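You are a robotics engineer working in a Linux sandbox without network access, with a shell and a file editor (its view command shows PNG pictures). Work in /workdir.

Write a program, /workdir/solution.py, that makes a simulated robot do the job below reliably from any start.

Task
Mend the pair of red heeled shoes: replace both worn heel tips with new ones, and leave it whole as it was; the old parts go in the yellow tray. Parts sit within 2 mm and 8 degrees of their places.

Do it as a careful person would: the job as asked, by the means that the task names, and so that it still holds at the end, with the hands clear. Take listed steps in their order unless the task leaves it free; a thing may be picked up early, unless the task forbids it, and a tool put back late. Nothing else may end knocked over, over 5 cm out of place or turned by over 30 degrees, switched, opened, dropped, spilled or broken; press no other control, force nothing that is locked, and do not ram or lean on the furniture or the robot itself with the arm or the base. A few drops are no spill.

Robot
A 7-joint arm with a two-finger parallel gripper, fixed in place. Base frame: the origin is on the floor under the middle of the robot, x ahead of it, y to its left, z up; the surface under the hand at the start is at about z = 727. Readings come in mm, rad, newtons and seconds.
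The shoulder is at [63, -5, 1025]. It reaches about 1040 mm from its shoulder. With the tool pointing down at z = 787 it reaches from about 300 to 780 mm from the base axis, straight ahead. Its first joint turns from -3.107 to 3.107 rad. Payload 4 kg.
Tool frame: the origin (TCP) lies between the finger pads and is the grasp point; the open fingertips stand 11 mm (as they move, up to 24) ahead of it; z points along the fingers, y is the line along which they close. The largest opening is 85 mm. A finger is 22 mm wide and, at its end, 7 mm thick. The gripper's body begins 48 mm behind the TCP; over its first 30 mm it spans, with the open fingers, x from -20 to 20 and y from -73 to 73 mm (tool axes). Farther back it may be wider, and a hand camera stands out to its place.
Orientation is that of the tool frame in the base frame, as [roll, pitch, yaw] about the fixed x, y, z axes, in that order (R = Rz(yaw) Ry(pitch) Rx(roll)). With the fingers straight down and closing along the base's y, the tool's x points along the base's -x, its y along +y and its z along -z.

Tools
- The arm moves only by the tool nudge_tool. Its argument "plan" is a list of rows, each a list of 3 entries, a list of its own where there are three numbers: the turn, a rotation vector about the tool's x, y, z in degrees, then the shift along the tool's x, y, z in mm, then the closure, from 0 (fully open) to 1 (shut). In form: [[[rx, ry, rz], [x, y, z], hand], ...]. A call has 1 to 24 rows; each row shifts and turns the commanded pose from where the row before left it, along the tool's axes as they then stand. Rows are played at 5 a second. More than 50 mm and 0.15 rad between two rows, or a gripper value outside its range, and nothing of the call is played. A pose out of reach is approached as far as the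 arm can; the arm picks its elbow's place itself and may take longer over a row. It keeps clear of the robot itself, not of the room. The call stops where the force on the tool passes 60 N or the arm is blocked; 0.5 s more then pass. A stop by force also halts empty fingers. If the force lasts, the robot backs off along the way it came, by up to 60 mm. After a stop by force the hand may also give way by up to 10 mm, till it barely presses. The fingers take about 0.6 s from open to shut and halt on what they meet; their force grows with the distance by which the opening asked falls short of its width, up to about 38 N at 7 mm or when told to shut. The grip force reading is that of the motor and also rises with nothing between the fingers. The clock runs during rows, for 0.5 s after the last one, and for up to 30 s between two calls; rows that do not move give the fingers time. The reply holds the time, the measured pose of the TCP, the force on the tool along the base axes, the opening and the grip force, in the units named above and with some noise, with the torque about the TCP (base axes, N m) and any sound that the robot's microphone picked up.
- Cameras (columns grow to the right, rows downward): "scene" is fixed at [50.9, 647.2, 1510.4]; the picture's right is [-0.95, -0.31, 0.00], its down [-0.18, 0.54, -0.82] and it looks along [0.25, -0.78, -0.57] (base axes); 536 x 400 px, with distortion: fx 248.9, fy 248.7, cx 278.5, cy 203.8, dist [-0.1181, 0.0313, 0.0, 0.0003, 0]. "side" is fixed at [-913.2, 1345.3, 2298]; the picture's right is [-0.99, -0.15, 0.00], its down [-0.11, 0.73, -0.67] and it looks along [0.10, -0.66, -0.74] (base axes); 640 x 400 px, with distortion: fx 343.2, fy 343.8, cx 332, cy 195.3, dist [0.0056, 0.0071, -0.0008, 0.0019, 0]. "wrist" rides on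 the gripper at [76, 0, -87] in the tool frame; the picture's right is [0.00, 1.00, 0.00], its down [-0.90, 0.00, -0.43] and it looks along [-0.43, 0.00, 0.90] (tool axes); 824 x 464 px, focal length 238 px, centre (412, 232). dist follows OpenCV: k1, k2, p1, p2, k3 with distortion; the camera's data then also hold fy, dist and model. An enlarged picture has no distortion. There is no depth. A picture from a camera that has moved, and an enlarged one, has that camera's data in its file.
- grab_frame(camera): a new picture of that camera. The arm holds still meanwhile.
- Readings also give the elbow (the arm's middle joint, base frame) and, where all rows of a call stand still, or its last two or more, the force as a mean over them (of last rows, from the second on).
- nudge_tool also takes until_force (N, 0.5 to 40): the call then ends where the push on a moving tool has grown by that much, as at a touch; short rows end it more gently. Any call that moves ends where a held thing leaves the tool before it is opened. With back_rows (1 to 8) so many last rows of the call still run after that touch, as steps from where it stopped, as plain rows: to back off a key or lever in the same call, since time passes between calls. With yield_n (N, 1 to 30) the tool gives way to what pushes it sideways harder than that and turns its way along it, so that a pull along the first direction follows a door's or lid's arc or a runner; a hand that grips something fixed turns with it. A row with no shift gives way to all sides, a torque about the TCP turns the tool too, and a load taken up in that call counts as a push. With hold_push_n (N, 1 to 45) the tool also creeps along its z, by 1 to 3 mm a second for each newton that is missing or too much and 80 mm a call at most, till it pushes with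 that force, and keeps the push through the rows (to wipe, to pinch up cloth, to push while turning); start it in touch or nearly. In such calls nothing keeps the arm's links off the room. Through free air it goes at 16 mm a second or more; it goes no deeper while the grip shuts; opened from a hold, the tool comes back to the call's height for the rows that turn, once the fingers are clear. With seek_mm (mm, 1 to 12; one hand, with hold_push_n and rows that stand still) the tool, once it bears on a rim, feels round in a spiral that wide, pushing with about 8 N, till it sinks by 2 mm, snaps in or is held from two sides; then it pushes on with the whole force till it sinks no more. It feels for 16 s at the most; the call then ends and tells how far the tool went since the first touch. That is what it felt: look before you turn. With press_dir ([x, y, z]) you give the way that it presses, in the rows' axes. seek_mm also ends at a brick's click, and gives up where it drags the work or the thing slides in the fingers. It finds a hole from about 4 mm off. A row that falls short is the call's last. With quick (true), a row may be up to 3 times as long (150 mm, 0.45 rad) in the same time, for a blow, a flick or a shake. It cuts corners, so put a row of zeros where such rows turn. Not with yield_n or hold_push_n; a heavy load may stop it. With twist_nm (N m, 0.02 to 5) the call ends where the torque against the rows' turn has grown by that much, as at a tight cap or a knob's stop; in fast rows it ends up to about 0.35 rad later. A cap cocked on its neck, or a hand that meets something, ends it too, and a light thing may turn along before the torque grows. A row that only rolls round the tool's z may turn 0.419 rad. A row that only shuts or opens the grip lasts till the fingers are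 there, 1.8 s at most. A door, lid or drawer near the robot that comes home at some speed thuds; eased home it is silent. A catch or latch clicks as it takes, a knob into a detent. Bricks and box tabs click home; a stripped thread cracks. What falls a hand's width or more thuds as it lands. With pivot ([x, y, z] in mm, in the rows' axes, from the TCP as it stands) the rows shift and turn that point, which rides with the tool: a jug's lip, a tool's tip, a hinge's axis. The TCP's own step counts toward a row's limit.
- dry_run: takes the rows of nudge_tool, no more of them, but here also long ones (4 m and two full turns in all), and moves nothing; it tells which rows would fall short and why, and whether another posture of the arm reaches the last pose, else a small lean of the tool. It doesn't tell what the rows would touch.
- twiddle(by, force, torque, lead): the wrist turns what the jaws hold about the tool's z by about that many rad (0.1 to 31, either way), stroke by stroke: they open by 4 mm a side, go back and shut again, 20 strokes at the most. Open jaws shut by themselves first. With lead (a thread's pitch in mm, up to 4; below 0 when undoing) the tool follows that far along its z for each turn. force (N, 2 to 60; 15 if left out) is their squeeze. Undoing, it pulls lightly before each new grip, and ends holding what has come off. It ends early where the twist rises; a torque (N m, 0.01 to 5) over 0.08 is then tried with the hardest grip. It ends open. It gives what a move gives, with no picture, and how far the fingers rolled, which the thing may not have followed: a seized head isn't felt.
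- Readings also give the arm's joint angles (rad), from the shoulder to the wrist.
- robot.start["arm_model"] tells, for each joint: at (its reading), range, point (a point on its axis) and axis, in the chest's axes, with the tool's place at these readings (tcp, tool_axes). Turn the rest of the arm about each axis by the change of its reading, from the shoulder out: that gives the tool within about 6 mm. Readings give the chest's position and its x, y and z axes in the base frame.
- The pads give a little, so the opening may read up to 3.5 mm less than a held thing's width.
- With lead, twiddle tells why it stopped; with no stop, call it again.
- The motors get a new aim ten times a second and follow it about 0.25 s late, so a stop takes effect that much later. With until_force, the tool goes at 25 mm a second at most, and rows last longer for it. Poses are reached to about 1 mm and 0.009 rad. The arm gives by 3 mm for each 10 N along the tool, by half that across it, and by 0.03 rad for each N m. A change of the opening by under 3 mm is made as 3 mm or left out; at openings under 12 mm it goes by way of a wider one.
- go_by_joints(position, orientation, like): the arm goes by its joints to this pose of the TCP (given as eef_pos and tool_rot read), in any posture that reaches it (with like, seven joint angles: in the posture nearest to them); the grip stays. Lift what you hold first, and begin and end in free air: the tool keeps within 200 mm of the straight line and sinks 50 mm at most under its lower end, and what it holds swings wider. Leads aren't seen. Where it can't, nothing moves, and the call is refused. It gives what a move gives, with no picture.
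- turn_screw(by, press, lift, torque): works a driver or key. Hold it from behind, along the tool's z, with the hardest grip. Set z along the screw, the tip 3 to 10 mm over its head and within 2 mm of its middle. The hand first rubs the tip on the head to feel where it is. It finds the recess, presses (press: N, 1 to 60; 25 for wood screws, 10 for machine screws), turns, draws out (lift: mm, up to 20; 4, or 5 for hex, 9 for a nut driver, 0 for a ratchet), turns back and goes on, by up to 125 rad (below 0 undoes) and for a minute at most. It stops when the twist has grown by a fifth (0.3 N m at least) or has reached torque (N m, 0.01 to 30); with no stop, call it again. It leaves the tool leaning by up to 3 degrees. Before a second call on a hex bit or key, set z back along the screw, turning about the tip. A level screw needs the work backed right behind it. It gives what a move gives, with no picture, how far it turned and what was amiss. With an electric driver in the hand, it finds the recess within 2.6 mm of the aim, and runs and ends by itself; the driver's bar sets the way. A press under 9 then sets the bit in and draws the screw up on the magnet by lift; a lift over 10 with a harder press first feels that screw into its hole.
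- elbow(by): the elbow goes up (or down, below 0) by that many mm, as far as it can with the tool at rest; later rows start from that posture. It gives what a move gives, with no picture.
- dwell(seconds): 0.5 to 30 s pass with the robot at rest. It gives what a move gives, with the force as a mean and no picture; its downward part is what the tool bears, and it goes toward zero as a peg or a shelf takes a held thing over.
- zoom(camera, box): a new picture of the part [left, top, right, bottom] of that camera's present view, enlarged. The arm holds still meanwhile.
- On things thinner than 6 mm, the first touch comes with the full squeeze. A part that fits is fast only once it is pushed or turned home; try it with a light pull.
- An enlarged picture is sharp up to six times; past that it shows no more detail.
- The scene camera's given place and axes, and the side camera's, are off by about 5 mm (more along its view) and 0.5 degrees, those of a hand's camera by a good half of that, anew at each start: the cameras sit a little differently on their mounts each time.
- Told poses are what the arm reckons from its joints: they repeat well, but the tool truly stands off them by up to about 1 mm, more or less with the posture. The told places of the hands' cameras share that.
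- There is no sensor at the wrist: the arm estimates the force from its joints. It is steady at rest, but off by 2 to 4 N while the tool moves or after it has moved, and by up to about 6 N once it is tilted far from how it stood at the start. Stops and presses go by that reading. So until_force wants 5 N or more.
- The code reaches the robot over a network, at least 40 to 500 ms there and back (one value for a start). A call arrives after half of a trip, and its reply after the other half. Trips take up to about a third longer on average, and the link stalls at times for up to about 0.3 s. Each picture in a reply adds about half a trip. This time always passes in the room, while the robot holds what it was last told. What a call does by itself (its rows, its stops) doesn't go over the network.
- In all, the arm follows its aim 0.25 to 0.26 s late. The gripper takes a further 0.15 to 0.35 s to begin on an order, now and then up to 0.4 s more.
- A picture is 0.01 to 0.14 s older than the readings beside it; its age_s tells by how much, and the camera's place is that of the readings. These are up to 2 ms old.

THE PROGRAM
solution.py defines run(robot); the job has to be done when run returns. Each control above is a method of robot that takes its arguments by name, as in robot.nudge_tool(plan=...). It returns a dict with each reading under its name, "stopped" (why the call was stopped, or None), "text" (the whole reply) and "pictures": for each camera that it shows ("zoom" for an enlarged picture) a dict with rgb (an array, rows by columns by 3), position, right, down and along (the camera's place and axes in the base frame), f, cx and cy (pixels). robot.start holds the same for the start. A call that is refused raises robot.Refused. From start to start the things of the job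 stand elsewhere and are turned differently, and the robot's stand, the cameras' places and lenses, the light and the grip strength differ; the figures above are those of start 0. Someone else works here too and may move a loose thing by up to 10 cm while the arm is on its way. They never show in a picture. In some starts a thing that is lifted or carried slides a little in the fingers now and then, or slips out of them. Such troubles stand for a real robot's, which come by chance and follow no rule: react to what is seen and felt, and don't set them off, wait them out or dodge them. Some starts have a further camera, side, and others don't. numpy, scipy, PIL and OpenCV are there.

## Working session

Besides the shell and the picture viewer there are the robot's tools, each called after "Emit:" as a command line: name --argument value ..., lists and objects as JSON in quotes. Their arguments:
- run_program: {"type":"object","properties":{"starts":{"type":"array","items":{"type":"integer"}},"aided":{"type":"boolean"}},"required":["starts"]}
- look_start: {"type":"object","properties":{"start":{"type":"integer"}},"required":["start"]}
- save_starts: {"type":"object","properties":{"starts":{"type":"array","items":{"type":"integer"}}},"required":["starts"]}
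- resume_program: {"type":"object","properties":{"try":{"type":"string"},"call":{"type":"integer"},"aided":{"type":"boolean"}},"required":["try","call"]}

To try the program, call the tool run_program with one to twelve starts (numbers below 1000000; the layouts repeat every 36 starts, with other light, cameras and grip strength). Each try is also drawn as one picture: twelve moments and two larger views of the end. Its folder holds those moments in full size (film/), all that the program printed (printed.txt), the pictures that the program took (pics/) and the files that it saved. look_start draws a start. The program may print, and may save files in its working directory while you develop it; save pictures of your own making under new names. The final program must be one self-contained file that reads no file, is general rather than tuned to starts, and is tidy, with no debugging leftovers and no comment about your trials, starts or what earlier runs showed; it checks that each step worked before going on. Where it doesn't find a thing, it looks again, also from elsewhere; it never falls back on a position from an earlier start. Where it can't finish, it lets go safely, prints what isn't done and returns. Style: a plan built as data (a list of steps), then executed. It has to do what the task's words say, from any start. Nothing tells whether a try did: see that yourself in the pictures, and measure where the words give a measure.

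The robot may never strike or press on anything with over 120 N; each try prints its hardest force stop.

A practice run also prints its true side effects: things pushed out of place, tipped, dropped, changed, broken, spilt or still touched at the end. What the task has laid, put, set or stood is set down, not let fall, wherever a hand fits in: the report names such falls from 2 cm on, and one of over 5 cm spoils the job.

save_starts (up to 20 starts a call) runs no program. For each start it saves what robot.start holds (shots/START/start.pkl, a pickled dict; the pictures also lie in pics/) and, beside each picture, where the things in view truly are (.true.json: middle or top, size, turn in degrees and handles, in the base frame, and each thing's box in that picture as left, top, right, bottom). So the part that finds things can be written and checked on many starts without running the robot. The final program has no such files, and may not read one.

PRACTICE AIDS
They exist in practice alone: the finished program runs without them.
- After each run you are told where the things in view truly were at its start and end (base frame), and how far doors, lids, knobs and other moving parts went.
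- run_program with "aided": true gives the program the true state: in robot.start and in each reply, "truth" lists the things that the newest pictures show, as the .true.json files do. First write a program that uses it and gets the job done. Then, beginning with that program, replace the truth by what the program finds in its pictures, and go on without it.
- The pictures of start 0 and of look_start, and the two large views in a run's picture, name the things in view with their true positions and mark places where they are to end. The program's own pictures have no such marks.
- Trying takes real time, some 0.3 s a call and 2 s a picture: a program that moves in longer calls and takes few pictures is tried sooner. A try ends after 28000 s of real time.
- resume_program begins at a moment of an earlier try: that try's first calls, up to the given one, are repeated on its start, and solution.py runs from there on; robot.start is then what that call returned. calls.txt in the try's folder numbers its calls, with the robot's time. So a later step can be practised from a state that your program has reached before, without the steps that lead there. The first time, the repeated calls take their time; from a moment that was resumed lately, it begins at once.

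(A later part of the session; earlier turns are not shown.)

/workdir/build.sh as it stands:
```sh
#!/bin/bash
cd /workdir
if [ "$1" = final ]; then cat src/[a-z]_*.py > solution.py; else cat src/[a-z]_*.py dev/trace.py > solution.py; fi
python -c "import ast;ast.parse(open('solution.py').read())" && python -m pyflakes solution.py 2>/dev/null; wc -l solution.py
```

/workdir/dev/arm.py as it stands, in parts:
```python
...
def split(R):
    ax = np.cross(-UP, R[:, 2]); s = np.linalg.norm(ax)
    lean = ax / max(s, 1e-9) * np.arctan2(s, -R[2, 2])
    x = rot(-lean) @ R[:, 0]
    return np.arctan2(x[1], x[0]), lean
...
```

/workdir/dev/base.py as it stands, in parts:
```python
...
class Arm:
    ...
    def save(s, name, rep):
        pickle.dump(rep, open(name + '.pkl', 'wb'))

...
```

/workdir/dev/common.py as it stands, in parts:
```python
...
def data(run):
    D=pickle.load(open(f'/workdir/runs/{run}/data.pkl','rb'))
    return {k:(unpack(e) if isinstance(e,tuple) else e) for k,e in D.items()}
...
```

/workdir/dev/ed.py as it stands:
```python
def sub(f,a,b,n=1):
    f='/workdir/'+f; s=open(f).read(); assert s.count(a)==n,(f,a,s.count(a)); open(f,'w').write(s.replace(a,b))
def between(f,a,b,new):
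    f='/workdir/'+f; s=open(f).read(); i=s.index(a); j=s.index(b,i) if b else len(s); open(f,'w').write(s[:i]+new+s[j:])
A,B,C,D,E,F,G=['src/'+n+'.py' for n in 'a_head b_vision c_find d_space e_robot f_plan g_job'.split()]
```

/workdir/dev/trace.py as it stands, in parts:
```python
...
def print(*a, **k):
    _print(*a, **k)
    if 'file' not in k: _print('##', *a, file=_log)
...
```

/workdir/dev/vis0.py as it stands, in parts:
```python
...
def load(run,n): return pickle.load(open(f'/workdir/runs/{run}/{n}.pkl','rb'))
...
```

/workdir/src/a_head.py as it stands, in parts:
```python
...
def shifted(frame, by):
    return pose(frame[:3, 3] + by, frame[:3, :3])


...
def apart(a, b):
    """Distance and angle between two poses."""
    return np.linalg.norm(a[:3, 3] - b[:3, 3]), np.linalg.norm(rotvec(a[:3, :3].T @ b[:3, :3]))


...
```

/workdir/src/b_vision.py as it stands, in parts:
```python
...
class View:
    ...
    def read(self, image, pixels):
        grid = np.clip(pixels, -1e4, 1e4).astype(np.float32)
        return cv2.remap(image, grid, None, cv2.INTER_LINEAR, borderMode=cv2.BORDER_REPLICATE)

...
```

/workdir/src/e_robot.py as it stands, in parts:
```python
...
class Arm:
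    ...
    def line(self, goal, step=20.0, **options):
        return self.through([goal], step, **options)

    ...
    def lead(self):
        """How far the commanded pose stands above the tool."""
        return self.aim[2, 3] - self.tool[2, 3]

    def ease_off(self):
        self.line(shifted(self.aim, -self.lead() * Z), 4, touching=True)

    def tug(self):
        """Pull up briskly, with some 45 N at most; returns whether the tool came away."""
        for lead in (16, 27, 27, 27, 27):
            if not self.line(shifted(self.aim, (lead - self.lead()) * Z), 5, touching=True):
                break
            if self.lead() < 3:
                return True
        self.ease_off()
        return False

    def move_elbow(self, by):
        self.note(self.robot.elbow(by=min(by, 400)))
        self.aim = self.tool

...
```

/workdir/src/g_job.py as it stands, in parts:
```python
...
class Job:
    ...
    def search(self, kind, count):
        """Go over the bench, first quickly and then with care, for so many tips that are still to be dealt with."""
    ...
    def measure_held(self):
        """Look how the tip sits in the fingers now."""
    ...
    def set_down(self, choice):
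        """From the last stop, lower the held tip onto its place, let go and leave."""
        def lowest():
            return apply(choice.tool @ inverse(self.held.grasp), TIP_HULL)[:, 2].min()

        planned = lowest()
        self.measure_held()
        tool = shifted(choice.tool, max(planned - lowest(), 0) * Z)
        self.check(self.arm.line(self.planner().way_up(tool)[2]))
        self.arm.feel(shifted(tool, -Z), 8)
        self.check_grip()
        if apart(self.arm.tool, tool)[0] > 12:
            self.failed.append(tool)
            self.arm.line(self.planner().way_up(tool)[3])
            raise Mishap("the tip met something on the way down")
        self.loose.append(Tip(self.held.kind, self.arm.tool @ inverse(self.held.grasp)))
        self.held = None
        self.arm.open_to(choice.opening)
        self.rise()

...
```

```bash
cd /workdir && sed -n '/pull_off/,$p' runs/073_start181/log.txt | head -22 | sed 's/  */ /g' | cut -c1-260; echo; grep -n "TUG\|pop" runs/073_start181/log.txt | sed 's/  */ /g'| cut -c1-200; echo; W=200 ./lg 073_start179 fit_new_tip | grep -v "find_tip" | sed -n '14,62p'
```

```text
 26 29.2 pull_off 1 worn <[ -0. 52. 149.8] [0. 0. 0.]>
 26 29.2 grasp_to_pull 0.68 46.00 <[ 1. 52. 165.6] [180. -5. 0.]> [ 1. 0. 15.8] lean 5 yaw 0 0.0s
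 26 29.2 approach <[ 1. 52. 165.6] [180. -5. 0.]>
 28 34.1 close_on worn <[ -0. 52. 149.8] [0. 0. 0.]> <[ 1. 52. 165.6] [180. -5. 0.]> 34.00
 31 38.2 held [-2.1 0.5 16.1] [-0.2 4.8 -0.3] w 33.8
 32 39.6 ! None [] F [ 8.7 2. -23.6] w 33.8 <[ 0.4 52.7 167.4] [-180. -4. 0.]> aim z -2.17 
 33 40.8 ! None [] F [ 11.4 2.7 -33.1] w 33.8 <[ -0.3 52.6 169.9] [180. -3. 0.]> aim z 12.10 
 34 41.5 ! None [] F [ 12. 2.1 -33.5] w 33.8 <[ -0.8 52.7 171.4] [180. -3. 0.]> aim z 23.00 
 35 42.3 ! None [] F [ 9.9 1.4 -33.6] w 33.8 <[ -1.2 52.8 173.8] [180. -3. 0.]> aim z 23.10 
 36 43.1 ! None [] F [ 8.4 3.1 -32.2] w 33.8 <[ -4.1 52.6 178.6] [180. -3. 0.]> aim z 19.80 
 37 44.8 ! None ['heard: pop'] F [-2.2 1.1 11.1] w 33.8 <[ 1.9 51.7 184.8] [180. -5. 0.]> aim z 16.00 
 37 44.8 TUG False peak 33.6 dist 543 [0.22, 0.65, 0.39, 1.5, -0.3, 0.96, 0.22]
 38 47.6 ! None [] F [-0.1 1. 11.8] w 33.8 <[ 2.2 51.7 185. ] [-180. -5. 0.]> aim z -6.40 
 38 47.6 ELBOW -120 [ 0.7 1. 1.4 1.5 -1.1 1.4 0.8]
 44 56.9 TUG False peak 1.8 dist 544 [0.65, 1.01, 1.44, 1.5, -1.06, 1.44, 0.76]
 45 58.5 ! None ['heard: thud, thud'] F [-0.2 0.4 -0.2] w 55.4 <[ 2.4 52.3 270.3] [-180. -5. 0.]> aim z 6.60 
 46 61.1 ! None ['heard: thud, thud, thud'] F [1. 0.8 0.2] w 55.4 <[ 2.4 52.3 270.3] [180. -5. 0.]> aim z 6.60 
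 46 61.1 ELBOW 107.4356046529183 [ 0.3 0.6 0.5 1.3 -0.3 1.2 0.2]
 48 62.5 read_heel 1 -> (bare, <[ -0.1 52.1 149.1] [-0. -0. -1.]>)
## Trying again: the worn tip did not come off in the fingers.
 48 62.5 remove_worn_tip 1
 49 62.5 read_heel 1 -> (bare, <[ -0. 52.1 149.4] [-0. 0. -0.]>)

31: 37 44.8 ! None ['heard: pop'] F [-2.2 1.1 11.1] w 33.8 <[ 1.9 51.7 184.8] [180. -5. 0.]> aim z 16.00 
32: 37 44.8 TUG False peak 33.6 dist 543 [0.22, 0.65, 0.39, 1.5, -0.3, 0.96, 0.22]
35: 44 56.9 TUG False peak 1.8 dist 544 [0.65, 1.01, 1.44, 1.5, -1.06, 1.44, 0.76]
188:173 178.8 ! None ['heard: pop'] F [ 1.5 -0.2 0.7] w 33.8 <[ 1. -52. 195.9] [180. -5. 0.]> aim z -13.10 
189:173 178.8 TUG True peak 23.5 dist 550 [0.06, 0.68, 0.47, 1.47, -0.37, 1.0, 0.46]

 95 148.7 SEEK ['mean force: [-1.93, -0.74, 12.78]', 'the tool went since the first touch: [0.0, 0.1, -9.8]', 'heard: snap', 'stopped in row 3: it sank and bears again, or is held from two sides;
 99 156.4 read_heel 1 -> (new, <[ 0.5 52.1 149.8] [ 0. -0. -0.]>)
 99 156.4 fit_new_tip -1
101 158.3 read_heel -1 -> (bare, <[ -0.1 -52.3 149.3] [-0. -0. 0.]>)
101 158.3 search new 1
105 160.3 grasp_for 19.40 45.94 <[-67.2 -62. 28.1] [174. 16. 153.]> [-7.1 7.5 8.5] lean 33 yaw -176 24.2s
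105 160.3 approach <[-67.2 -62. 28.1] [174. 16. 153.]>
111 201.3 held [-3.4 -2.3 13.2] [-22.3 45. 168.9] w 32.3
111 201.3 way_inland 4 [-67.4 103. 41.1] [-67.4 103. 65.1] [ 59.4 213.8 65.1]
114 207.9 find_held moved (1.48, 0.50) agree 0.50
114 207.9 measure_held -> False
114 207.9 held [-3.4 -2.3 13.2] [-22.3 45. 168.9] w 9.2
114 207.9 lay_aside <[ -0. -52. 149.8] [0. 0. 0.]>
114 207.9 place_on_bench 3.81 21.20 <[-68.9 245.6 30.6] [175. 15. 145.]> 0.2s
116 211.5 find_held moved (7.55, 0.40) agree 0.44
116 211.5 measure_held -> False
116 211.5 held [-3.4 -2.3 13.2] [-22.3 45. 168.9] w 9.2
118 215.0 ! stopped in row 5: the force on the tool changed by as much as was asked; the commanded pos [] F [-0.7 -0.7 1.5] w 9.2 <[-69.3 245.4 42.8] [175. 15. 145.]> aim z 11.99 
119 216.4 ! stopped in row 3: the force on the tool changed by as much as was asked; the commanded pos [] F [ 0.2 -0.4 0.9] w 9.2 <[-69. 245.6 43. ] [175. 15. 145.]> aim z -0.20 
## Trying again: the tip met something on the way down.
120 217.6 fit_new_tip -1
120 217.6 lay_aside <[ -0. -52. 149.8] [0. 0. 0.]>
120 217.6 place_on_bench 3.14 21.20 <[-66.9 248.3 30.6] [175. 15. 115.]> 0.2s
122 220.3 find_held moved (4.27, 0.50) agree 0.48
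122 220.3 measure_held -> False
122 220.3 held [-3.4 -2.3 13.2] [-22.3 45. 168.9] w 9.2
124 223.7 ! stopped in row 5: the force on the tool changed by as much as was asked; the commanded pos [] F [ 0.1 -1.7 0.5] w 9.2 <[-68. 248.6 42.8] [175. 15. 115.]> aim z 11.71 
125 225.1 ! stopped in row 3: the force on the tool changed by as much as was asked; the commanded pos [] F [-0.8 -1.5 0.9] w 9.2 <[-67.8 248.5 42.9] [175. 15. 115.]> aim z -0.10 
## Trying again: the tip met something on the way down.
126 226.4 fit_new_tip -1
126 226.4 lay_aside <[ -0. -52. 149.8] [0. 0. 0.]>
126 226.4 place_on_bench 3.13 21.20 <[-60.9 246.8 30.6] [175. 15. 85.]> 0.2s
128 229.0 find_held moved (5.46, 0.50) agree 0.50
128 229.0 held [-6.5 -2. 17.6] [-61.2 42.4 151.8] w 9.2
132 237.7 search new 1
136 241.4 grasp_for 10.26 45.97 <[-62.4 239.7 34.5] [173. -31. -0.]> [ 0. 18.1 -1. ] lean 60 yaw 90 0.0s
136 241.4 approach <[-62.4 239.7 34.5] [173. -31. -0.]>
142 254.5 held [-10.4 -0.2 15.1] [ 47. -46.5 -80.9] w 32.3
142 254.5 way_inland 4 [-62.2 240.9 47.5] [-62.2 240.9 71.5] [ 60.1 216. 71.5]
144 256.9 find_held moved (0.75, 0.01) agree 0.78
144 256.9 held [-10.4 0.3 15.7] [ 46.8 -46.7 -81.5] w 32.3
144 256.9 lay_aside <[ -0. -52. 149.8] [0. 0. 0.]>
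144 256.9 place_on_bench 4.43 44.30 <[-50.7 230.8 28.4] [180. 25. -63.]> 0.3s
146 263.0 find_held moved (0.56, 0.01) agree 0.84
146 263.0 held [-10.8 0.2 16.1] [ 46.5 -46.7 -81. ] w 32.3
150 271.3 search new 1
154 274.6 grasp_for 0.68 46.00 <[-62. 251.7 31. ] [-179. -30. -63.]> [ 0. 2. 15.8] lean 5 yaw 90 0.0s
154 274.6 approach <[-62. 251.7 31. ] [-179. -30. -63.]>
160 288.6 held [-0.7 -0.1 16.5] [ 4.1 -4. -90. ] w 32.3
```

```bash
cd /workdir && python - <<'EOF'
import glob,re
n=0
for f in sorted(glob.glob('runs/0[4-7]*_start*/log.txt')):
    L=open(f).read().splitlines()
    for i,l in enumerate(L):
        if 'close_on worn' in l and '149.8' in l:
            n+=1; out=[]; k=0
            for m in L[i+1:i+32]:
                if 'close_on' in m: break
                g=re.search(r'! (.*) F \[ *(\S+) +(\S+) +(\S+?) *\] w (\S+) <\[ *(\S+) +(\S+) +(\S+?) *\]',m)
                if g: out.append(('POP ' if 'pop' in g[1] else '')+('LEFT ' if 'left' in g[1] else '')+f'{float(g[4]):.0f}N@{float(g[8])-165.6:.1f}'); k+=1
                elif 'TUG' in m: out.append(m.split()[3])
                elif ' held [' in m and out: out.append('held'+re.sub(' +',' ',m.split('held')[1])); break
                elif '##' in m: out.append('##'); break
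            if k>3: print(f[5:-8],*out)
print(n)
EOF
```

```text
053_start106 -24N@1.0 -30N@5.1 -30N@6.7 -28N@10.0 POP 1N@35.7 True held [-0.8 -0. 17.4] [ -0.3 -15.4 0.2] w 33.9
063_start142 -20N@1.4 -28N@5.3 -27N@7.6 POP 9N@41.5 True held [-1.1 0.1 17.3] [ -0.5 -15.6 0.4] w 34.0
066_start155 -20N@0.5 -21N@1.9 -21N@1.9 False -23N@3.9 POP 0N@30.0 True held [-1.5 -0.1 14.3] [-0.5 -3.2 -0.1] w 34.1
066_start155 -21N@0.8 -23N@2.1 -23N@2.1 False POP 0N@16.9 True held [-2.3 -0. 14.5] [-0.6 -1.3 -0.3] w 34.1
066_start161 -20N@-0.3 -20N@0.0 -20N@0.0 False -17N@0.4 -14N@4.1 POP -0N@32.1 True held [ 1.3 -0.1 15.6] [ 4.2 3.7 90. ] w 33.9
073_start178 -23N@1.8 -29N@5.2 -29N@6.7 -28N@9.0 POP -3N@24.8 False True held [-1.1 0.1 18.1] [ 0.4 -15.3 -0.9] w 34.0
073_start179 -20N@0.9 -23N@1.3 -22N@1.4 -22N@1.9 -23N@2.0 False POP 2N@23.1 True held [-1.9 0.1 14. ] [ 0.1 -1.4 -0.1] w 34.0
073_start181 -24N@1.8 -33N@4.3 -34N@5.8 -34N@8.2 -32N@13.0 POP 11N@19.2 False 12N@19.4 False -0N@104.7 0N@104.7 ##
232
```

```bash
cd /workdir/dev && python - <<'EOF'
from ed import *
between(E,'    def tug(self):','    def move_elbow','''    def tug(self):
        """Pull up briskly, with some 45 N at most, for as long as the tool gives; returns whether it came away."""
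        start, risen, moving = self.tool[2, 3], [], True
        while moving and (len(risen) < 4 or risen[-1] - risen[-2] > 0.4):
            moving = self.line(shifted(self.aim, ((27 if risen else 16) - self.lead()) * Z), 5, touching=True)
            risen.append(self.tool[2, 3] - start)
            if risen[-1] > (13 if self.force[2] > -8 else 22):
                return True
        self.ease_off()
        return False

''')
sub(G,'''        planned = lowest()
        self.measure_held()
''','''        planned = lowest()
        slack = 12 if self.measure_held() else 22
''')
sub(G,"        if apart(self.arm.tool, tool)[0] > 12:","        if apart(self.arm.tool, tool)[0] > slack:")
EOF
cd /workdir; ./build.sh; awk 'length>120' src/*
```

```text
2087 solution.py
```

Emit:
run_program --starts '[181,178,179,161]'

```text
start 181: the program ran to its end; ended at 192 s after 141 calls; force stops 0; side effects: none; picture: runs/074_start181/film.png
truly, at the start (base frame, mm): black heel tip middle [630.0, 77.0, 733.0], turned 178.0 degrees; black heel tip middle [541.0, 39.0, 733.0], turned 76.0 degrees; worn heel tip middle [599.0, -112.0, 863.0], turned -2.0 degrees; worn heel tip middle [602.0, -8.0, 863.0], turned -2.0 degrees; scrap top [616.0, -261.0, 727.0], turned -92.0 degrees
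truly, at the end (base frame, mm): black heel tip middle [599.0, -112.0, 863.0], turned -2.0 degrees; black heel tip middle [603.0, -8.0, 863.0], turned -2.0 degrees; worn heel tip middle [644.0, -262.0, 738.0], turned -2.0 degrees; worn heel tip middle [590.0, -261.0, 738.0], turned -2.0 degrees; scrap top [616.0, -261.0, 727.0], turned -92.0 degrees; yellow tray middle [616.0, -261.0, 737.0], turned -92.0 degrees; blue centre cleat middle [556.0, 258.0, 742.0], turned -92.0 degrees; short orange stud middle [558.0, 304.0, 743.0], turned -92.0 degrees
Both heels have new tips, and the worn ones are in the yellow tray.

start 178: the program ran to its end; ended at 201 s after 134 calls; force stops 0; side effects: none; picture: runs/074_start178/film.png
truly, at the start (base frame, mm): black heel tip middle [625.0, 386.0, 732.0], turned -61.0 degrees; black heel tip middle [543.0, 176.0, 732.0], turned -138.0 degrees; worn heel tip middle [622.0, 46.0, 862.0], turned 4.0 degrees; worn heel tip middle [615.0, 150.0, 862.0], turned 4.0 degrees; scrap top [656.0, -100.0, 726.0], turned -86.0 degrees
truly, at the end (base frame, mm): black heel tip middle [623.0, 46.0, 862.0], turned 4.0 degrees; black heel tip middle [615.0, 149.0, 862.0], turned 4.0 degrees; worn heel tip middle [685.0, -99.0, 736.0], turned 4.0 degrees; worn heel tip middle [628.0, -102.0, 736.0], turned 4.0 degrees; scrap top [656.0, -100.0, 726.0], turned -86.0 degrees; yellow tray middle [656.0, -100.0, 736.0], turned -86.0 degrees; blue centre cleat middle [540.0, 410.0, 740.0], turned -86.0 degrees; short orange stud middle [536.0, 456.0, 742.0], turned -86.0 degrees
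Both heels have new tips, and the worn ones are in the yellow tray.

start 179: the program ran to its end; ended at 282 s after 147 calls; force stops 0; side effects: none; picture: runs/074_start179/film.png
truly, at the start (base frame, mm): black heel tip middle [579.0, 106.0, 732.0], turned -22.0 degrees; black heel tip middle [681.0, 393.0, 733.0], turned 121.0 degrees; worn heel tip middle [637.0, 118.0, 863.0], turned 4.0 degrees; worn heel tip middle [631.0, 222.0, 863.0], turned 4.0 degrees; scrap top [669.0, -28.0, 727.0], turned -86.0 degrees; blue centre cleat middle [558.0, 483.0, 742.0], turned -86.0 degrees
truly, at the end (base frame, mm): black heel tip middle [638.0, 118.0, 863.0], turned 4.0 degrees; black heel tip middle [631.0, 222.0, 863.0], turned 4.0 degrees; worn heel tip middle [702.0, -27.0, 737.0], turned 4.0 degrees; worn heel tip middle [636.0, -30.0, 737.0], turned 3.0 degrees; scrap top [669.0, -28.0, 727.0], turned -86.0 degrees; yellow tray middle [669.0, -28.0, 737.0], turned -86.0 degrees; blue centre cleat middle [558.0, 483.0, 742.0], turned -86.0 degrees; short orange stud middle [555.0, 529.0, 743.0], turned -86.0 degrees
Both heels have new tips, and the worn ones are in the yellow tray.

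start 161: the program ran to its end; ended at 261 s after 176 calls; force stops 0; side effects: none; picture: runs/074_start161/film.png
truly, at the start (base frame, mm): black heel tip middle [471.0, 276.0, 746.0], turned -8.0 degrees; black heel tip middle [437.0, 509.0, 747.0], turned -10.0 degrees; worn heel tip middle [616.0, 309.0, 876.0], turned 83.0 degrees; worn heel tip middle [513.0, 322.0, 876.0], turned 83.0 degrees; scrap top [765.0, 314.0, 740.0], turned -7.0 degrees; blue centre cleat middle [243.0, 298.0, 755.0], turned -7.0 degrees; short orange stud middle [197.0, 304.0, 756.0], turned -7.0 degrees; short orange stud middle [151.0, 309.0, 756.0], turned -7.0 degrees; short orange stud middle [106.0, 315.0, 756.0], turned -7.0 degrees
truly, at the end (base frame, mm): black heel tip middle [513.0, 322.0, 876.0], turned 83.0 degrees; black heel tip middle [616.0, 310.0, 876.0], turned 83.0 degrees; worn heel tip middle [774.0, 334.0, 750.0], turned 173.0 degrees; worn heel tip middle [768.0, 278.0, 750.0], turned 173.0 degrees; scrap top [765.0, 314.0, 740.0], turned -7.0 degrees; yellow tray middle [765.0, 314.0, 750.0], turned -7.0 degrees; blue centre cleat middle [243.0, 298.0, 755.0], turned -7.0 degrees; short orange stud middle [197.0, 304.0, 756.0], turned -7.0 degrees
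Both heels have new tips, and the worn ones are in the yellow tray.
```

```bash
cd /workdir && rm -rf src_074 && cp -r src src_074 && grep -h "TUG" runs/074_*/log.txt | sed 's/  */ /g' | cut -c1-60
```

```text
 37 45.3 TUG True peak 0.9 dist 553 [0.81, 0.66, 0.27, 1.41,
 59 76.5 TUG False peak 20.5 dist 634 [0.63, 0.84, 0.21, 1.0
 62 82.3 TUG True peak 18.9 dist 634 [1.01, 1.16, 1.44, 1.06
 35 40.8 TUG True peak 26.8 dist 577 [0.38, 0.7, 0.21, 1.37,
 52 64.2 TUG True peak 24.2 dist 565 [0.17, 0.68, 0.17, 1.41
 37 54.5 TUG False peak 22.9 dist 614 [0.49, 0.79, 0.23, 1.1
 40 61.5 TUG True peak 20.2 dist 613 [-0.1, 1.16, -1.35, 1.1
 60 96.7 TUG True peak 19.9 dist 591 [0.04, 0.76, -0.32, 1.2
 37 40.7 TUG True peak 32.7 dist 543 [0.18, 0.64, 0.32, 1.5,
 53 62.4 TUG True peak 1.9 dist 551 [-0.02, 0.66, 0.34, 1.47
```

Emit:
run_program --starts '[190,191,192,193,194,195,196,197,198,199,200,201]'

```text
start 190: the program ran to its end; ended at 222 s after 126 calls; force stops 0; side effects: none; picture: runs/075_start190/film.png
truly, at the start (base frame, mm): black heel tip middle [495.0, 87.0, 737.0], turned -102.0 degrees; black heel tip middle [589.0, 222.0, 739.0], turned 80.0 degrees; worn heel tip middle [555.0, 51.0, 868.0], turned -1.0 degrees; worn heel tip middle [557.0, 155.0, 868.0], turned -1.0 degrees; scrap top [574.0, -98.0, 732.0], turned -91.0 degrees; yellow tray middle [574.0, -98.0, 742.0], turned -91.0 degrees
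truly, at the end (base frame, mm): black heel tip middle [555.0, 51.0, 868.0], turned -1.0 degrees; black heel tip middle [557.0, 155.0, 868.0], turned -1.0 degrees; worn heel tip middle [602.0, -98.0, 742.0], turned -1.0 degrees; worn heel tip middle [542.0, -97.0, 742.0], turned -1.0 degrees; scrap top [574.0, -98.0, 732.0], turned -91.0 degrees; yellow tray middle [574.0, -98.0, 742.0], turned -91.0 degrees; blue centre cleat middle [506.0, 421.0, 747.0], turned -91.0 degrees; short orange stud middle [507.0, 467.0, 748.0], turned -91.0 degrees
Both heels have new tips, and the worn ones are in the yellow tray.

start 191: the program ran to its end; ended at 234 s after 139 calls; force stops 0; side effects: none; picture: runs/075_start191/film.png
truly, at the start (base frame, mm): black heel tip middle [576.0, 321.0, 745.0], turned -58.0 degrees; black heel tip middle [600.0, 109.0, 746.0], turned -155.0 degrees; worn heel tip middle [662.0, 93.0, 875.0], turned 6.0 degrees; worn heel tip middle [652.0, 196.0, 875.0], turned 6.0 degrees; scrap top [699.0, -52.0, 740.0], turned -84.0 degrees
truly, at the end (base frame, mm): black heel tip middle [652.0, 196.0, 876.0], turned 6.0 degrees; black heel tip middle [663.0, 93.0, 875.0], turned 6.0 degrees; worn heel tip middle [727.0, -50.0, 750.0], turned 6.0 degrees; worn heel tip middle [668.0, -55.0, 750.0], turned 6.0 degrees; scrap top [699.0, -52.0, 740.0], turned -84.0 degrees; yellow tray middle [699.0, -52.0, 750.0], turned -84.0 degrees; blue centre cleat middle [570.0, 454.0, 754.0], turned -84.0 degrees; short orange stud middle [566.0, 500.0, 756.0], turned -84.0 degrees
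Both heels have new tips, and the worn ones are in the yellow tray.

start 192: the program ran to its end; ended at 206 s after 121 calls; force stops 0; side effects: none; picture: runs/075_start192/film.png
truly, at the start (base frame, mm): black heel tip middle [549.0, 24.0, 748.0], turned -140.0 degrees; black heel tip middle [531.0, 111.0, 749.0], turned 100.0 degrees; worn heel tip middle [609.0, -19.0, 879.0], turned 0.0 degrees; worn heel tip middle [609.0, 85.0, 879.0], turned 0.0 degrees; scrap top [633.0, -167.0, 743.0], turned -90.0 degrees; blue centre cleat middle [551.0, 349.0, 758.0], turned -90.0 degrees; short orange stud middle [551.0, 395.0, 759.0], turned -90.0 degrees; short orange stud middle [550.0, 441.0, 759.0], turned -90.0 degrees
truly, at the end (base frame, mm): black heel tip middle [610.0, -19.0, 879.0], turned 0.0 degrees; black heel tip middle [609.0, 85.0, 879.0], turned 0.0 degrees; worn heel tip middle [663.0, -166.0, 753.0], turned 0.0 degrees; worn heel tip middle [602.0, -167.0, 753.0], turned 0.0 degrees; scrap top [633.0, -167.0, 743.0], turned -90.0 degrees; yellow tray middle [633.0, -167.0, 753.0], turned -90.0 degrees; blue centre cleat middle [551.0, 349.0, 758.0], turned -90.0 degrees; short orange stud middle [551.0, 395.0, 759.0], turned -90.0 degrees
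Both heels have new tips, and the worn ones are in the yellow tray.

start 193: the program ran to its end; ended at 403 s after 293 calls; force stops 0; side effects: ht tip1 on the floor; picture: runs/075_start193/film.png
truly, at the start (base frame, mm): black heel tip middle [588.0, -279.0, 746.0], turned -156.0 degrees; black heel tip middle [606.0, -130.0, 746.0], turned -83.0 degrees; worn heel tip middle [350.0, -356.0, 876.0], turned -40.0 degrees; worn heel tip middle [417.0, -277.0, 876.0], turned -40.0 degrees; scrap top [272.0, -484.0, 740.0], turned -130.0 degrees; blue centre cleat middle [545.0, -39.0, 754.0], turned -130.0 degrees; short orange stud middle [575.0, -3.0, 756.0], turned -130.0 degrees; short orange stud middle [605.0, 32.0, 756.0], turned -130.0 degrees; short orange stud middle [634.0, 67.0, 756.0], turned -130.0 degrees; short orange stud middle [664.0, 102.0, 756.0], turned -130.0 degrees
truly, at the end (base frame, mm): black heel tip middle [417.0, -277.0, 876.0], turned -40.0 degrees; black heel tip middle [357.0, -592.0, 15.0], turned -110.0 degrees; worn heel tip middle [290.0, -499.0, 750.0], turned -40.0 degrees; worn heel tip middle [246.0, -462.0, 750.0], turned -40.0 degrees; scrap top [272.0, -484.0, 740.0], turned -130.0 degrees; yellow tray middle [272.0, -484.0, 750.0], turned -130.0 degrees; blue centre cleat middle [545.0, -39.0, 754.0], turned -130.0 degrees; short orange stud middle [575.0, -3.0, 756.0], turned -130.0 degrees
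Trying again: a new tip slipped out of the fingers.
Not done: fit a new tip on the right heel (no loose new tip is in sight).
Not done: see that the right heel still has its new tip (no loose new tip is in sight).

start 194: the program ran to its end; ended at 176 s after 123 calls; force stops 0; side effects: none; picture: runs/075_start194/film.png
truly, at the start (base frame, mm): black heel tip middle [598.0, 368.0, 745.0], turned -75.0 degrees; black heel tip middle [546.0, 51.0, 745.0], turned 39.0 degrees; worn heel tip middle [615.0, 72.0, 874.0], turned 3.0 degrees; worn heel tip middle [609.0, 176.0, 874.0], turned 3.0 degrees; scrap top [646.0, -75.0, 738.0], turned -87.0 degrees; blue centre cleat middle [539.0, 437.0, 753.0], turned -87.0 degrees; short orange stud middle [536.0, 483.0, 754.0], turned -87.0 degrees; short orange stud middle [534.0, 529.0, 754.0], turned -87.0 degrees
truly, at the end (base frame, mm): black heel tip middle [610.0, 176.0, 874.0], turned 3.0 degrees; black heel tip middle [616.0, 72.0, 874.0], turned 3.0 degrees; worn heel tip middle [673.0, -74.0, 749.0], turned 3.0 degrees; worn heel tip middle [616.0, -77.0, 749.0], turned 4.0 degrees; scrap top [646.0, -75.0, 738.0], turned -87.0 degrees; yellow tray middle [646.0, -75.0, 748.0], turned -87.0 degrees; blue centre cleat middle [539.0, 437.0, 753.0], turned -87.0 degrees; short orange stud middle [536.0, 483.0, 754.0], turned -87.0 degrees
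Both heels have new tips, and the worn ones are in the yellow tray.

start 195: the program ran to its end; ended at 231 s after 135 calls; force stops 0; side effects: none; picture: runs/075_start195/film.png
truly, at the start (base frame, mm): black heel tip middle [487.0, 156.0, 735.0], turned 114.0 degrees; black heel tip middle [604.0, 320.0, 736.0], turned -90.0 degrees; worn heel tip middle [574.0, 58.0, 864.0], turned 2.0 degrees; worn heel tip middle [571.0, 162.0, 864.0], turned 2.0 degrees; scrap top [602.0, -89.0, 728.0], turned -88.0 degrees; blue centre cleat middle [506.0, 425.0, 743.0], turned -88.0 degrees; short orange stud middle [504.0, 471.0, 744.0], turned -88.0 degrees; short orange stud middle [502.0, 517.0, 744.0], turned -88.0 degrees
truly, at the end (base frame, mm): black heel tip middle [575.0, 58.0, 864.0], turned 2.0 degrees; black heel tip middle [571.0, 162.0, 864.0], turned 2.0 degrees; worn heel tip middle [630.0, -88.0, 739.0], turned 2.0 degrees; worn heel tip middle [569.0, -90.0, 739.0], turned 2.0 degrees; scrap top [602.0, -89.0, 728.0], turned -88.0 degrees; yellow tray middle [602.0, -89.0, 738.0], turned -88.0 degrees; blue centre cleat middle [506.0, 425.0, 743.0], turned -88.0 degrees; short orange stud middle [504.0, 471.0, 744.0], turned -88.0 degrees
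Both heels have new tips, and the worn ones are in the yellow tray.

start 196: the program ran to its end; ended at 224 s after 158 calls; force stops 0; side effects: none; picture: runs/075_start196/film.png
truly, at the start (base frame, mm): black heel tip middle [695.0, 135.0, 744.0], turned 53.0 degrees; black heel tip middle [596.0, 228.0, 744.0], turned -168.0 degrees; worn heel tip middle [539.0, -69.0, 873.0], turned -6.0 degrees; worn heel tip middle [550.0, 35.0, 873.0], turned -6.0 degrees; scrap top [545.0, -218.0, 737.0], turned -96.0 degrees; blue centre cleat middle [524.0, 304.0, 752.0], turned -96.0 degrees; short orange stud middle [528.0, 350.0, 753.0], turned -96.0 degrees; short orange stud middle [533.0, 396.0, 753.0], turned -96.0 degrees; short orange stud middle [538.0, 441.0, 753.0], turned -96.0 degrees
truly, at the end (base frame, mm): black heel tip middle [551.0, 35.0, 873.0], turned -6.0 degrees; black heel tip middle [539.0, -69.0, 873.0], turned -6.0 degrees; worn heel tip middle [582.0, -216.0, 747.0], turned -6.0 degrees; worn heel tip middle [516.0, -214.0, 748.0], turned -6.0 degrees; scrap top [545.0, -218.0, 737.0], turned -96.0 degrees; yellow tray middle [545.0, -218.0, 747.0], turned -96.0 degrees; blue centre cleat middle [524.0, 304.0, 752.0], turned -96.0 degrees; short orange stud middle [528.0, 350.0, 753.0], turned -96.0 degrees
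Trying again: the fingers did not close on the tip.
Both heels have new tips, and the worn ones are in the yellow tray.

start 197: the program ran to its end; ended at 219 s after 153 calls; force stops 0; side effects: none; picture: runs/075_start197/film.png
truly, at the start (base frame, mm): black heel tip middle [471.0, 276.0, 746.0], turned -8.0 degrees; black heel tip middle [437.0, 509.0, 747.0], turned -10.0 degrees; worn heel tip middle [616.0, 309.0, 876.0], turned 83.0 degrees; worn heel tip middle [513.0, 322.0, 876.0], turned 83.0 degrees; scrap top [765.0, 314.0, 740.0], turned -7.0 degrees; blue centre cleat middle [243.0, 298.0, 755.0], turned -7.0 degrees; short orange stud middle [197.0, 304.0, 756.0], turned -7.0 degrees; short orange stud middle [151.0, 309.0, 756.0], turned -7.0 degrees; short orange stud middle [106.0, 315.0, 756.0], turned -7.0 degrees; short orange stud middle [60.0, 320.0, 756.0], turned -7.0 degrees
truly, at the end (base frame, mm): black heel tip middle [513.0, 322.0, 876.0], turned 83.0 degrees; black heel tip middle [616.0, 310.0, 876.0], turned 83.0 degrees; worn heel tip middle [775.0, 334.0, 750.0], turned 172.0 degrees; worn heel tip middle [768.0, 274.0, 750.0], turned 171.0 degrees; scrap top [765.0, 314.0, 740.0], turned -7.0 degrees; yellow tray middle [765.0, 314.0, 750.0], turned -7.0 degrees; blue centre cleat middle [243.0, 298.0, 755.0], turned -7.0 degrees; short orange stud middle [197.0, 304.0, 756.0], turned -7.0 degrees
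Both heels have new tips, and the worn ones are in the yellow tray.

start 198: the program ran to its end; ended at 222 s after 137 calls; force stops 0; side effects: none; picture: runs/075_start198/film.png
truly, at the start (base frame, mm): black heel tip middle [588.0, 143.0, 735.0], turned 162.0 degrees; black heel tip middle [561.0, -88.0, 735.0], turned -130.0 degrees; worn heel tip middle [632.0, -109.0, 864.0], turned -7.0 degrees; worn heel tip middle [644.0, -5.0, 864.0], turned -7.0 degrees; scrap top [637.0, -258.0, 729.0], turned -97.0 degrees; blue centre cleat middle [619.0, 264.0, 743.0], turned -97.0 degrees; short orange stud middle [624.0, 310.0, 745.0], turned -97.0 degrees; short orange stud middle [630.0, 356.0, 745.0], turned -97.0 degrees
truly, at the end (base frame, mm): black heel tip middle [644.0, -5.0, 864.0], turned -7.0 degrees; black heel tip middle [632.0, -109.0, 864.0], turned -7.0 degrees; worn heel tip middle [666.0, -260.0, 739.0], turned -7.0 degrees; worn heel tip middle [607.0, -254.0, 739.0], turned -7.0 degrees; scrap top [637.0, -258.0, 729.0], turned -97.0 degrees; yellow tray middle [637.0, -258.0, 739.0], turned -97.0 degrees; blue centre cleat middle [619.0, 264.0, 743.0], turned -97.0 degrees; short orange stud middle [624.0, 310.0, 745.0], turned -97.0 degrees
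Both heels have new tips, and the worn ones are in the yellow tray.

start 199: the program ran to its end; ended at 183 s after 117 calls; force stops 0; side effects: none; picture: runs/075_start199/film.png
truly, at the start (base frame, mm): black heel tip middle [575.0, 340.0, 734.0], turned -144.0 degrees; black heel tip middle [504.0, 311.0, 734.0], turned -83.0 degrees; worn heel tip middle [558.0, 13.0, 864.0], turned 2.0 degrees; worn heel tip middle [554.0, 117.0, 864.0], turned 2.0 degrees; scrap top [586.0, -134.0, 728.0], turned -88.0 degrees
truly, at the end (base frame, mm): black heel tip middle [558.0, 13.0, 864.0], turned 2.0 degrees; black heel tip middle [554.0, 117.0, 864.0], turned 2.0 degrees; worn heel tip middle [616.0, -133.0, 738.0], turned 2.0 degrees; worn heel tip middle [556.0, -135.0, 738.0], turned 2.0 degrees; scrap top [586.0, -134.0, 728.0], turned -88.0 degrees; yellow tray middle [586.0, -134.0, 738.0], turned -88.0 degrees; blue centre cleat middle [488.0, 380.0, 742.0], turned -88.0 degrees; short orange stud middle [486.0, 426.0, 744.0], turned -88.0 degrees
Both heels have new tips, and the worn ones are in the yellow tray.

start 200: the program ran to its end; ended at 180 s after 119 calls; force stops 0; side effects: none; picture: runs/075_start200/film.png
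truly, at the start (base frame, mm): black heel tip middle [547.0, 173.0, 745.0], turned 172.0 degrees; black heel tip middle [529.0, 3.0, 745.0], turned 75.0 degrees; worn heel tip middle [602.0, 0.0, 875.0], turned 2.0 degrees; worn heel tip middle [598.0, 104.0, 875.0], turned 2.0 degrees; scrap top [629.0, -147.0, 739.0], turned -88.0 degrees
truly, at the end (base frame, mm): black heel tip middle [598.0, 104.0, 875.0], turned 2.0 degrees; black heel tip middle [602.0, 0.0, 875.0], turned 2.0 degrees; worn heel tip middle [655.0, -146.0, 749.0], turned 2.0 degrees; worn heel tip middle [600.0, -149.0, 749.0], turned 3.0 degrees; scrap top [629.0, -147.0, 739.0], turned -88.0 degrees; yellow tray middle [629.0, -147.0, 749.0], turned -88.0 degrees; blue centre cleat middle [533.0, 366.0, 753.0], turned -88.0 degrees; short orange stud middle [531.0, 412.0, 755.0], turned -88.0 degrees
Both heels have new tips, and the worn ones are in the yellow tray.

start 201: the program ran to its end; ended at 895 s after 718 calls; force stops 0; side effects: none; picture: runs/075_start201/film.png
truly, at the start (base frame, mm): black heel tip middle [693.0, 211.0, 735.0], turned -28.0 degrees; black heel tip middle [659.0, 82.0, 734.0], turned 72.0 degrees; worn heel tip middle [627.0, -97.0, 864.0], turned -4.0 degrees; worn heel tip middle [633.0, 7.0, 864.0], turned -4.0 degrees; scrap top [639.0, -246.0, 728.0], turned -94.0 degrees
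truly, at the end (base frame, mm): black heel tip middle [634.0, 7.0, 864.0], turned -4.0 degrees; black heel tip middle [627.0, -97.0, 864.0], turned -4.0 degrees; worn heel tip middle [607.0, -243.0, 739.0], turned -4.0 degrees; worn heel tip middle [616.0, -159.0, 742.0], turned 100.0 degrees; scrap top [639.0, -246.0, 728.0], turned -94.0 degrees; yellow tray middle [639.0, -246.0, 738.0], turned -94.0 degrees; blue centre cleat middle [595.0, 275.0, 743.0], turned -94.0 degrees; short orange stud middle [598.0, 321.0, 744.0], turned -94.0 degrees
Trying again: a worn tip slipped out of the fingers.
Trying again: the tip is no longer where it lay.
Trying again: the tip is no longer where it lay.
Trying again: the tip is no longer where it lay.
Trying again: the tip is no longer where it lay.
Trying again: the tip is no longer where it lay.
Trying again: the tip is no longer where it lay.
Trying again: the tip is no longer where it lay.
Trying again: the tip is no longer where it lay.
Trying again: the tip is no longer where it lay.
Trying again: the tip is no longer where it lay.
Trying again: the tip is no longer where it lay.
Trying again: the tip is no longer where it lay.
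Trying again: the tip is no longer where it lay.
Trying again: the tip is no longer where it lay.
Trying again: the tip is no longer where it lay.
Trying again: a new tip slipped out of the fingers.
Trying again: the tip is no longer where it lay.
Trying again: the tip is no longer where it lay.
Trying again: the tip is no longer where it lay.
Trying again: the tip is no longer where it lay.
Trying again: the tip is no longer where it lay.
Trying again: the tip is no longer where it lay.
Trying again: the tip is no longer where it lay.
Trying again: the tip is no longer where it lay.
Not done: move the left worn tip to the tray (the tip is no longer where it lay).
Not done: move the right worn tip to the tray (the tip is no longer where it lay).
Not done: see that the worn tips are still in the tray (the tip is no longer where it lay).
```

```bash
cd /workdir && grep -B4 -A32 -m1 "slipped out" runs/075_start201/log.txt | sed 's/  */ /g' | cut -c1-190; echo; grep -B6 -m1 "slipped out" runs/075_start193/log.txt | sed 's/  */ /g' | cut -c1-230;  echo; grep -B7 -m1 "did not close" runs/075_start196/log.txt | sed 's/  */ /g' | cut -c1-200
```

```text
 32 38.6 TUG True peak 24.3 dist 574 [0.01, 0.7, 0.0, 1.36, 0.0, 1.0, -0.08]
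 32 38.6 put_in_tray
 32 38.6 place_in_tray 0.07 45.80 <[ -5.9 -199.7 41.7] [180. 0. 0.]> 0.0s
 33 40.8 ! stopped in row 8: the held thing left the tool; the commanded pose is now the measured one ['heard: thud'] F [-2. -0.7 -0.4] w 22.8 <[ -5.3 -190.5 214.5] [-180. 0. 0.]> aim z -20.
## Trying again: a worn tip slipped out of the fingers.
 34 42.0 remove_worn_tip 1
 36 44.2 read_heel 1 -> (bare, <[ -0.3 52. 149.5] [-0. 0. -0.]>)
 38 46.7 locate_tray -> view
 38 46.7 tray <[ 20. -200. 0.] [0. 0. 0.]> 1.0 0.41385722
 38 46.7 count_in_tray 1 -> 0
 38 46.7 search worn 1
 41 48.3 find_tip <[ -7.1 -112.9 19. ] [ 8. -21. 102.]> agree 0.88 tone 4.65
 41 48.3 examine worn [ -2. -108. 14.] -> Tip(worn,<[ -6.9 -113.5 21. ] [ 8. -21. 102.]>)
 42 48.3 find_tip <[-112.5 -207.3 12.2] [115. -9. 85.]> agree 0.62 tone 5.29
 42 48.3 examine worn [-114. -196. 14.] -> None
 43 48.3 find_tip <[-111. -65.5 14.8] [119. -29. 75.]> agree 0.58 tone 5.30
 43 48.3 examine worn [-116. -76. 14.] -> None
 45 51.3 find_tip <[ -7.9 -108.9 9.5] [171. -33. 104.]> agree 0.90 tone 4.65
 45 51.3 examine worn [ -7.9 -112.1 16.9] 0.69 (<[ -6.9 -113.5 21. ] [ 8. -21. 102.]>) -> Tip(worn,<[ -7.9 -108.9 9.5] [171. -33. 104.]>)
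 45 51.3 search -> (Tip(worn,<[ -7.9 -108.9 9.5] [171. -33. 104.]>))
 45 51.3 pick_up Tip(worn,<[ -7.9 -108.9 9.5] [171. -33. 104.]>)
 45 51.3 grasp_for 1.82 46.00 <[ -10.1 -116. 35.8] [-171. 33. -76.]> [ 9. 0. -25.9] lean 180 yaw -180 0.5s
 45 51.3 approach <[ -10.1 -116. 35.8] [-171. 33. -76.]>
 48 58.4 find_tip <[ -8. -113.7 18.6] [ -8. -21. 101.]> agree 0.79 tone 4.42
 48 58.4 examine worn [ -7.9 -111.4 13.2] 0.50 (<[ -7.9 -108.9 9.5] [171. -33. 104.]>) -> None
## Trying again: the tip is no longer where it lay.
 48 58.4 remove_worn_tip 1
 51 65.5 read_heel 1 -> (bare, <[ -0. 51.9 149.3] [-0. -0. -0.]>)
 53 68.2 locate_tray -> view
 53 68.2 tray <[ 20. -200. 0.] [0. 0. 0.]> 1.0 0.4105826
 53 68.2 count_in_tray 1 -> 0
 53 68.2 search worn 1
 56 70.3 find_tip <[-112.9 -148.3 12.3] [114. -10. 86.]> agree 0.72 tone 5.33
 56 70.3 examine worn [-116. -136. 14.] -> None
 57 70.3 find_tip <[-119.5 -10.3 18.7] [ 66. 4. -92.]> agree 0.60 tone 5.34
 57 70.3 examine worn [-114. -20. 14.] -> None
 58 70.3 find_tip <[ -8.1 -109. 8.5] [171. -32. 104.]> agree 0.91 tone 4.64

116 170.6 insert -1
116 170.6 low_turn 8 [ 60.7 215.8 49.8] [ 60.7 215.8 49.8] [ 60.7 215.8 49.8]
118 173.3 find_held moved (0.49, 0.01) agree 0.82
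118 173.3 measure_held -> True
118 173.3 held [-3.1 -0.1 18.4] [-15.2 -14.4 88.8] w 32.3
119 176.0 ! stopped in row 7: the held thing left the tool; the commanded pose is now the measured one ['heard: thud'] F [ 1.5 -0.6 0.1] w 0.0 <[ 53.4 180.6 215.4] [180. 2. -90.]> aim z -165.64 
## Trying again: a new tip slipped out of the fingers.

 72 86.3 search -> (Tip(new,<[ 24.5 248.2 19.7] [ -1. 1. -162.]>), Tip(new,<[133.1 167.2 19.6] [ 0. 0. 59.]>))
 72 86.3 pick_up Tip(new,<[ 24.5 248.2 19.7] [ -1. 1. -162.]>) <[ -0. 52. 149.8] [0. 0. 0.]>
 72 86.3 grasp_for 0.00 46.00 <[ 24.1 247.9 35.6] [-179. 1. -72.]> [-0. 0. 15.9] lean 0 yaw 90 0.0s
 72 86.3 approach <[ 24.1 247.9 35.6] [-179. 1. -72.]>
 76 93.5 find_tip <[ 22.1 248.3 19.5] [ 0. 0. -164.]> agree 0.92 tone 3.95
 76 93.5 examine new [ 24.6 248.3 15.2] 0.50 (<[ 24.5 248.2 19.7] [ -1. 1. -162.]>) -> Tip(new,<[ 22.1 248.3 19.5] [ 0. 0. -164.]>)
 76 93.5 close_on new <[ 22.1 248.3 19.5] [ 0. 0. -164.]> <[ 22.1 248.3 35.4] [-180. -0. -74.]> 34.00
## Trying again: the fingers did not close on the tip.
```

```bash
cd /workdir && grep -m1 -o "pale [0-9.]*" runs/075_start201/log.txt; python - <<'EOF'
import pickle,cv2,numpy as np
from PIL import Image
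d=pickle.load(open('runs/075_start201/data.pkl','rb'))['views']
ims=[cv2.resize(cv2.imdecode(d[k][3],1),(618,348)) for k in (41,45,48,56)]
Image.fromarray(np.vstack([np.hstack(ims[:2]),np.hstack(ims[2:])])).save('v/m201.png')
EOF
```

```text
pale 5.0543413162231445
```

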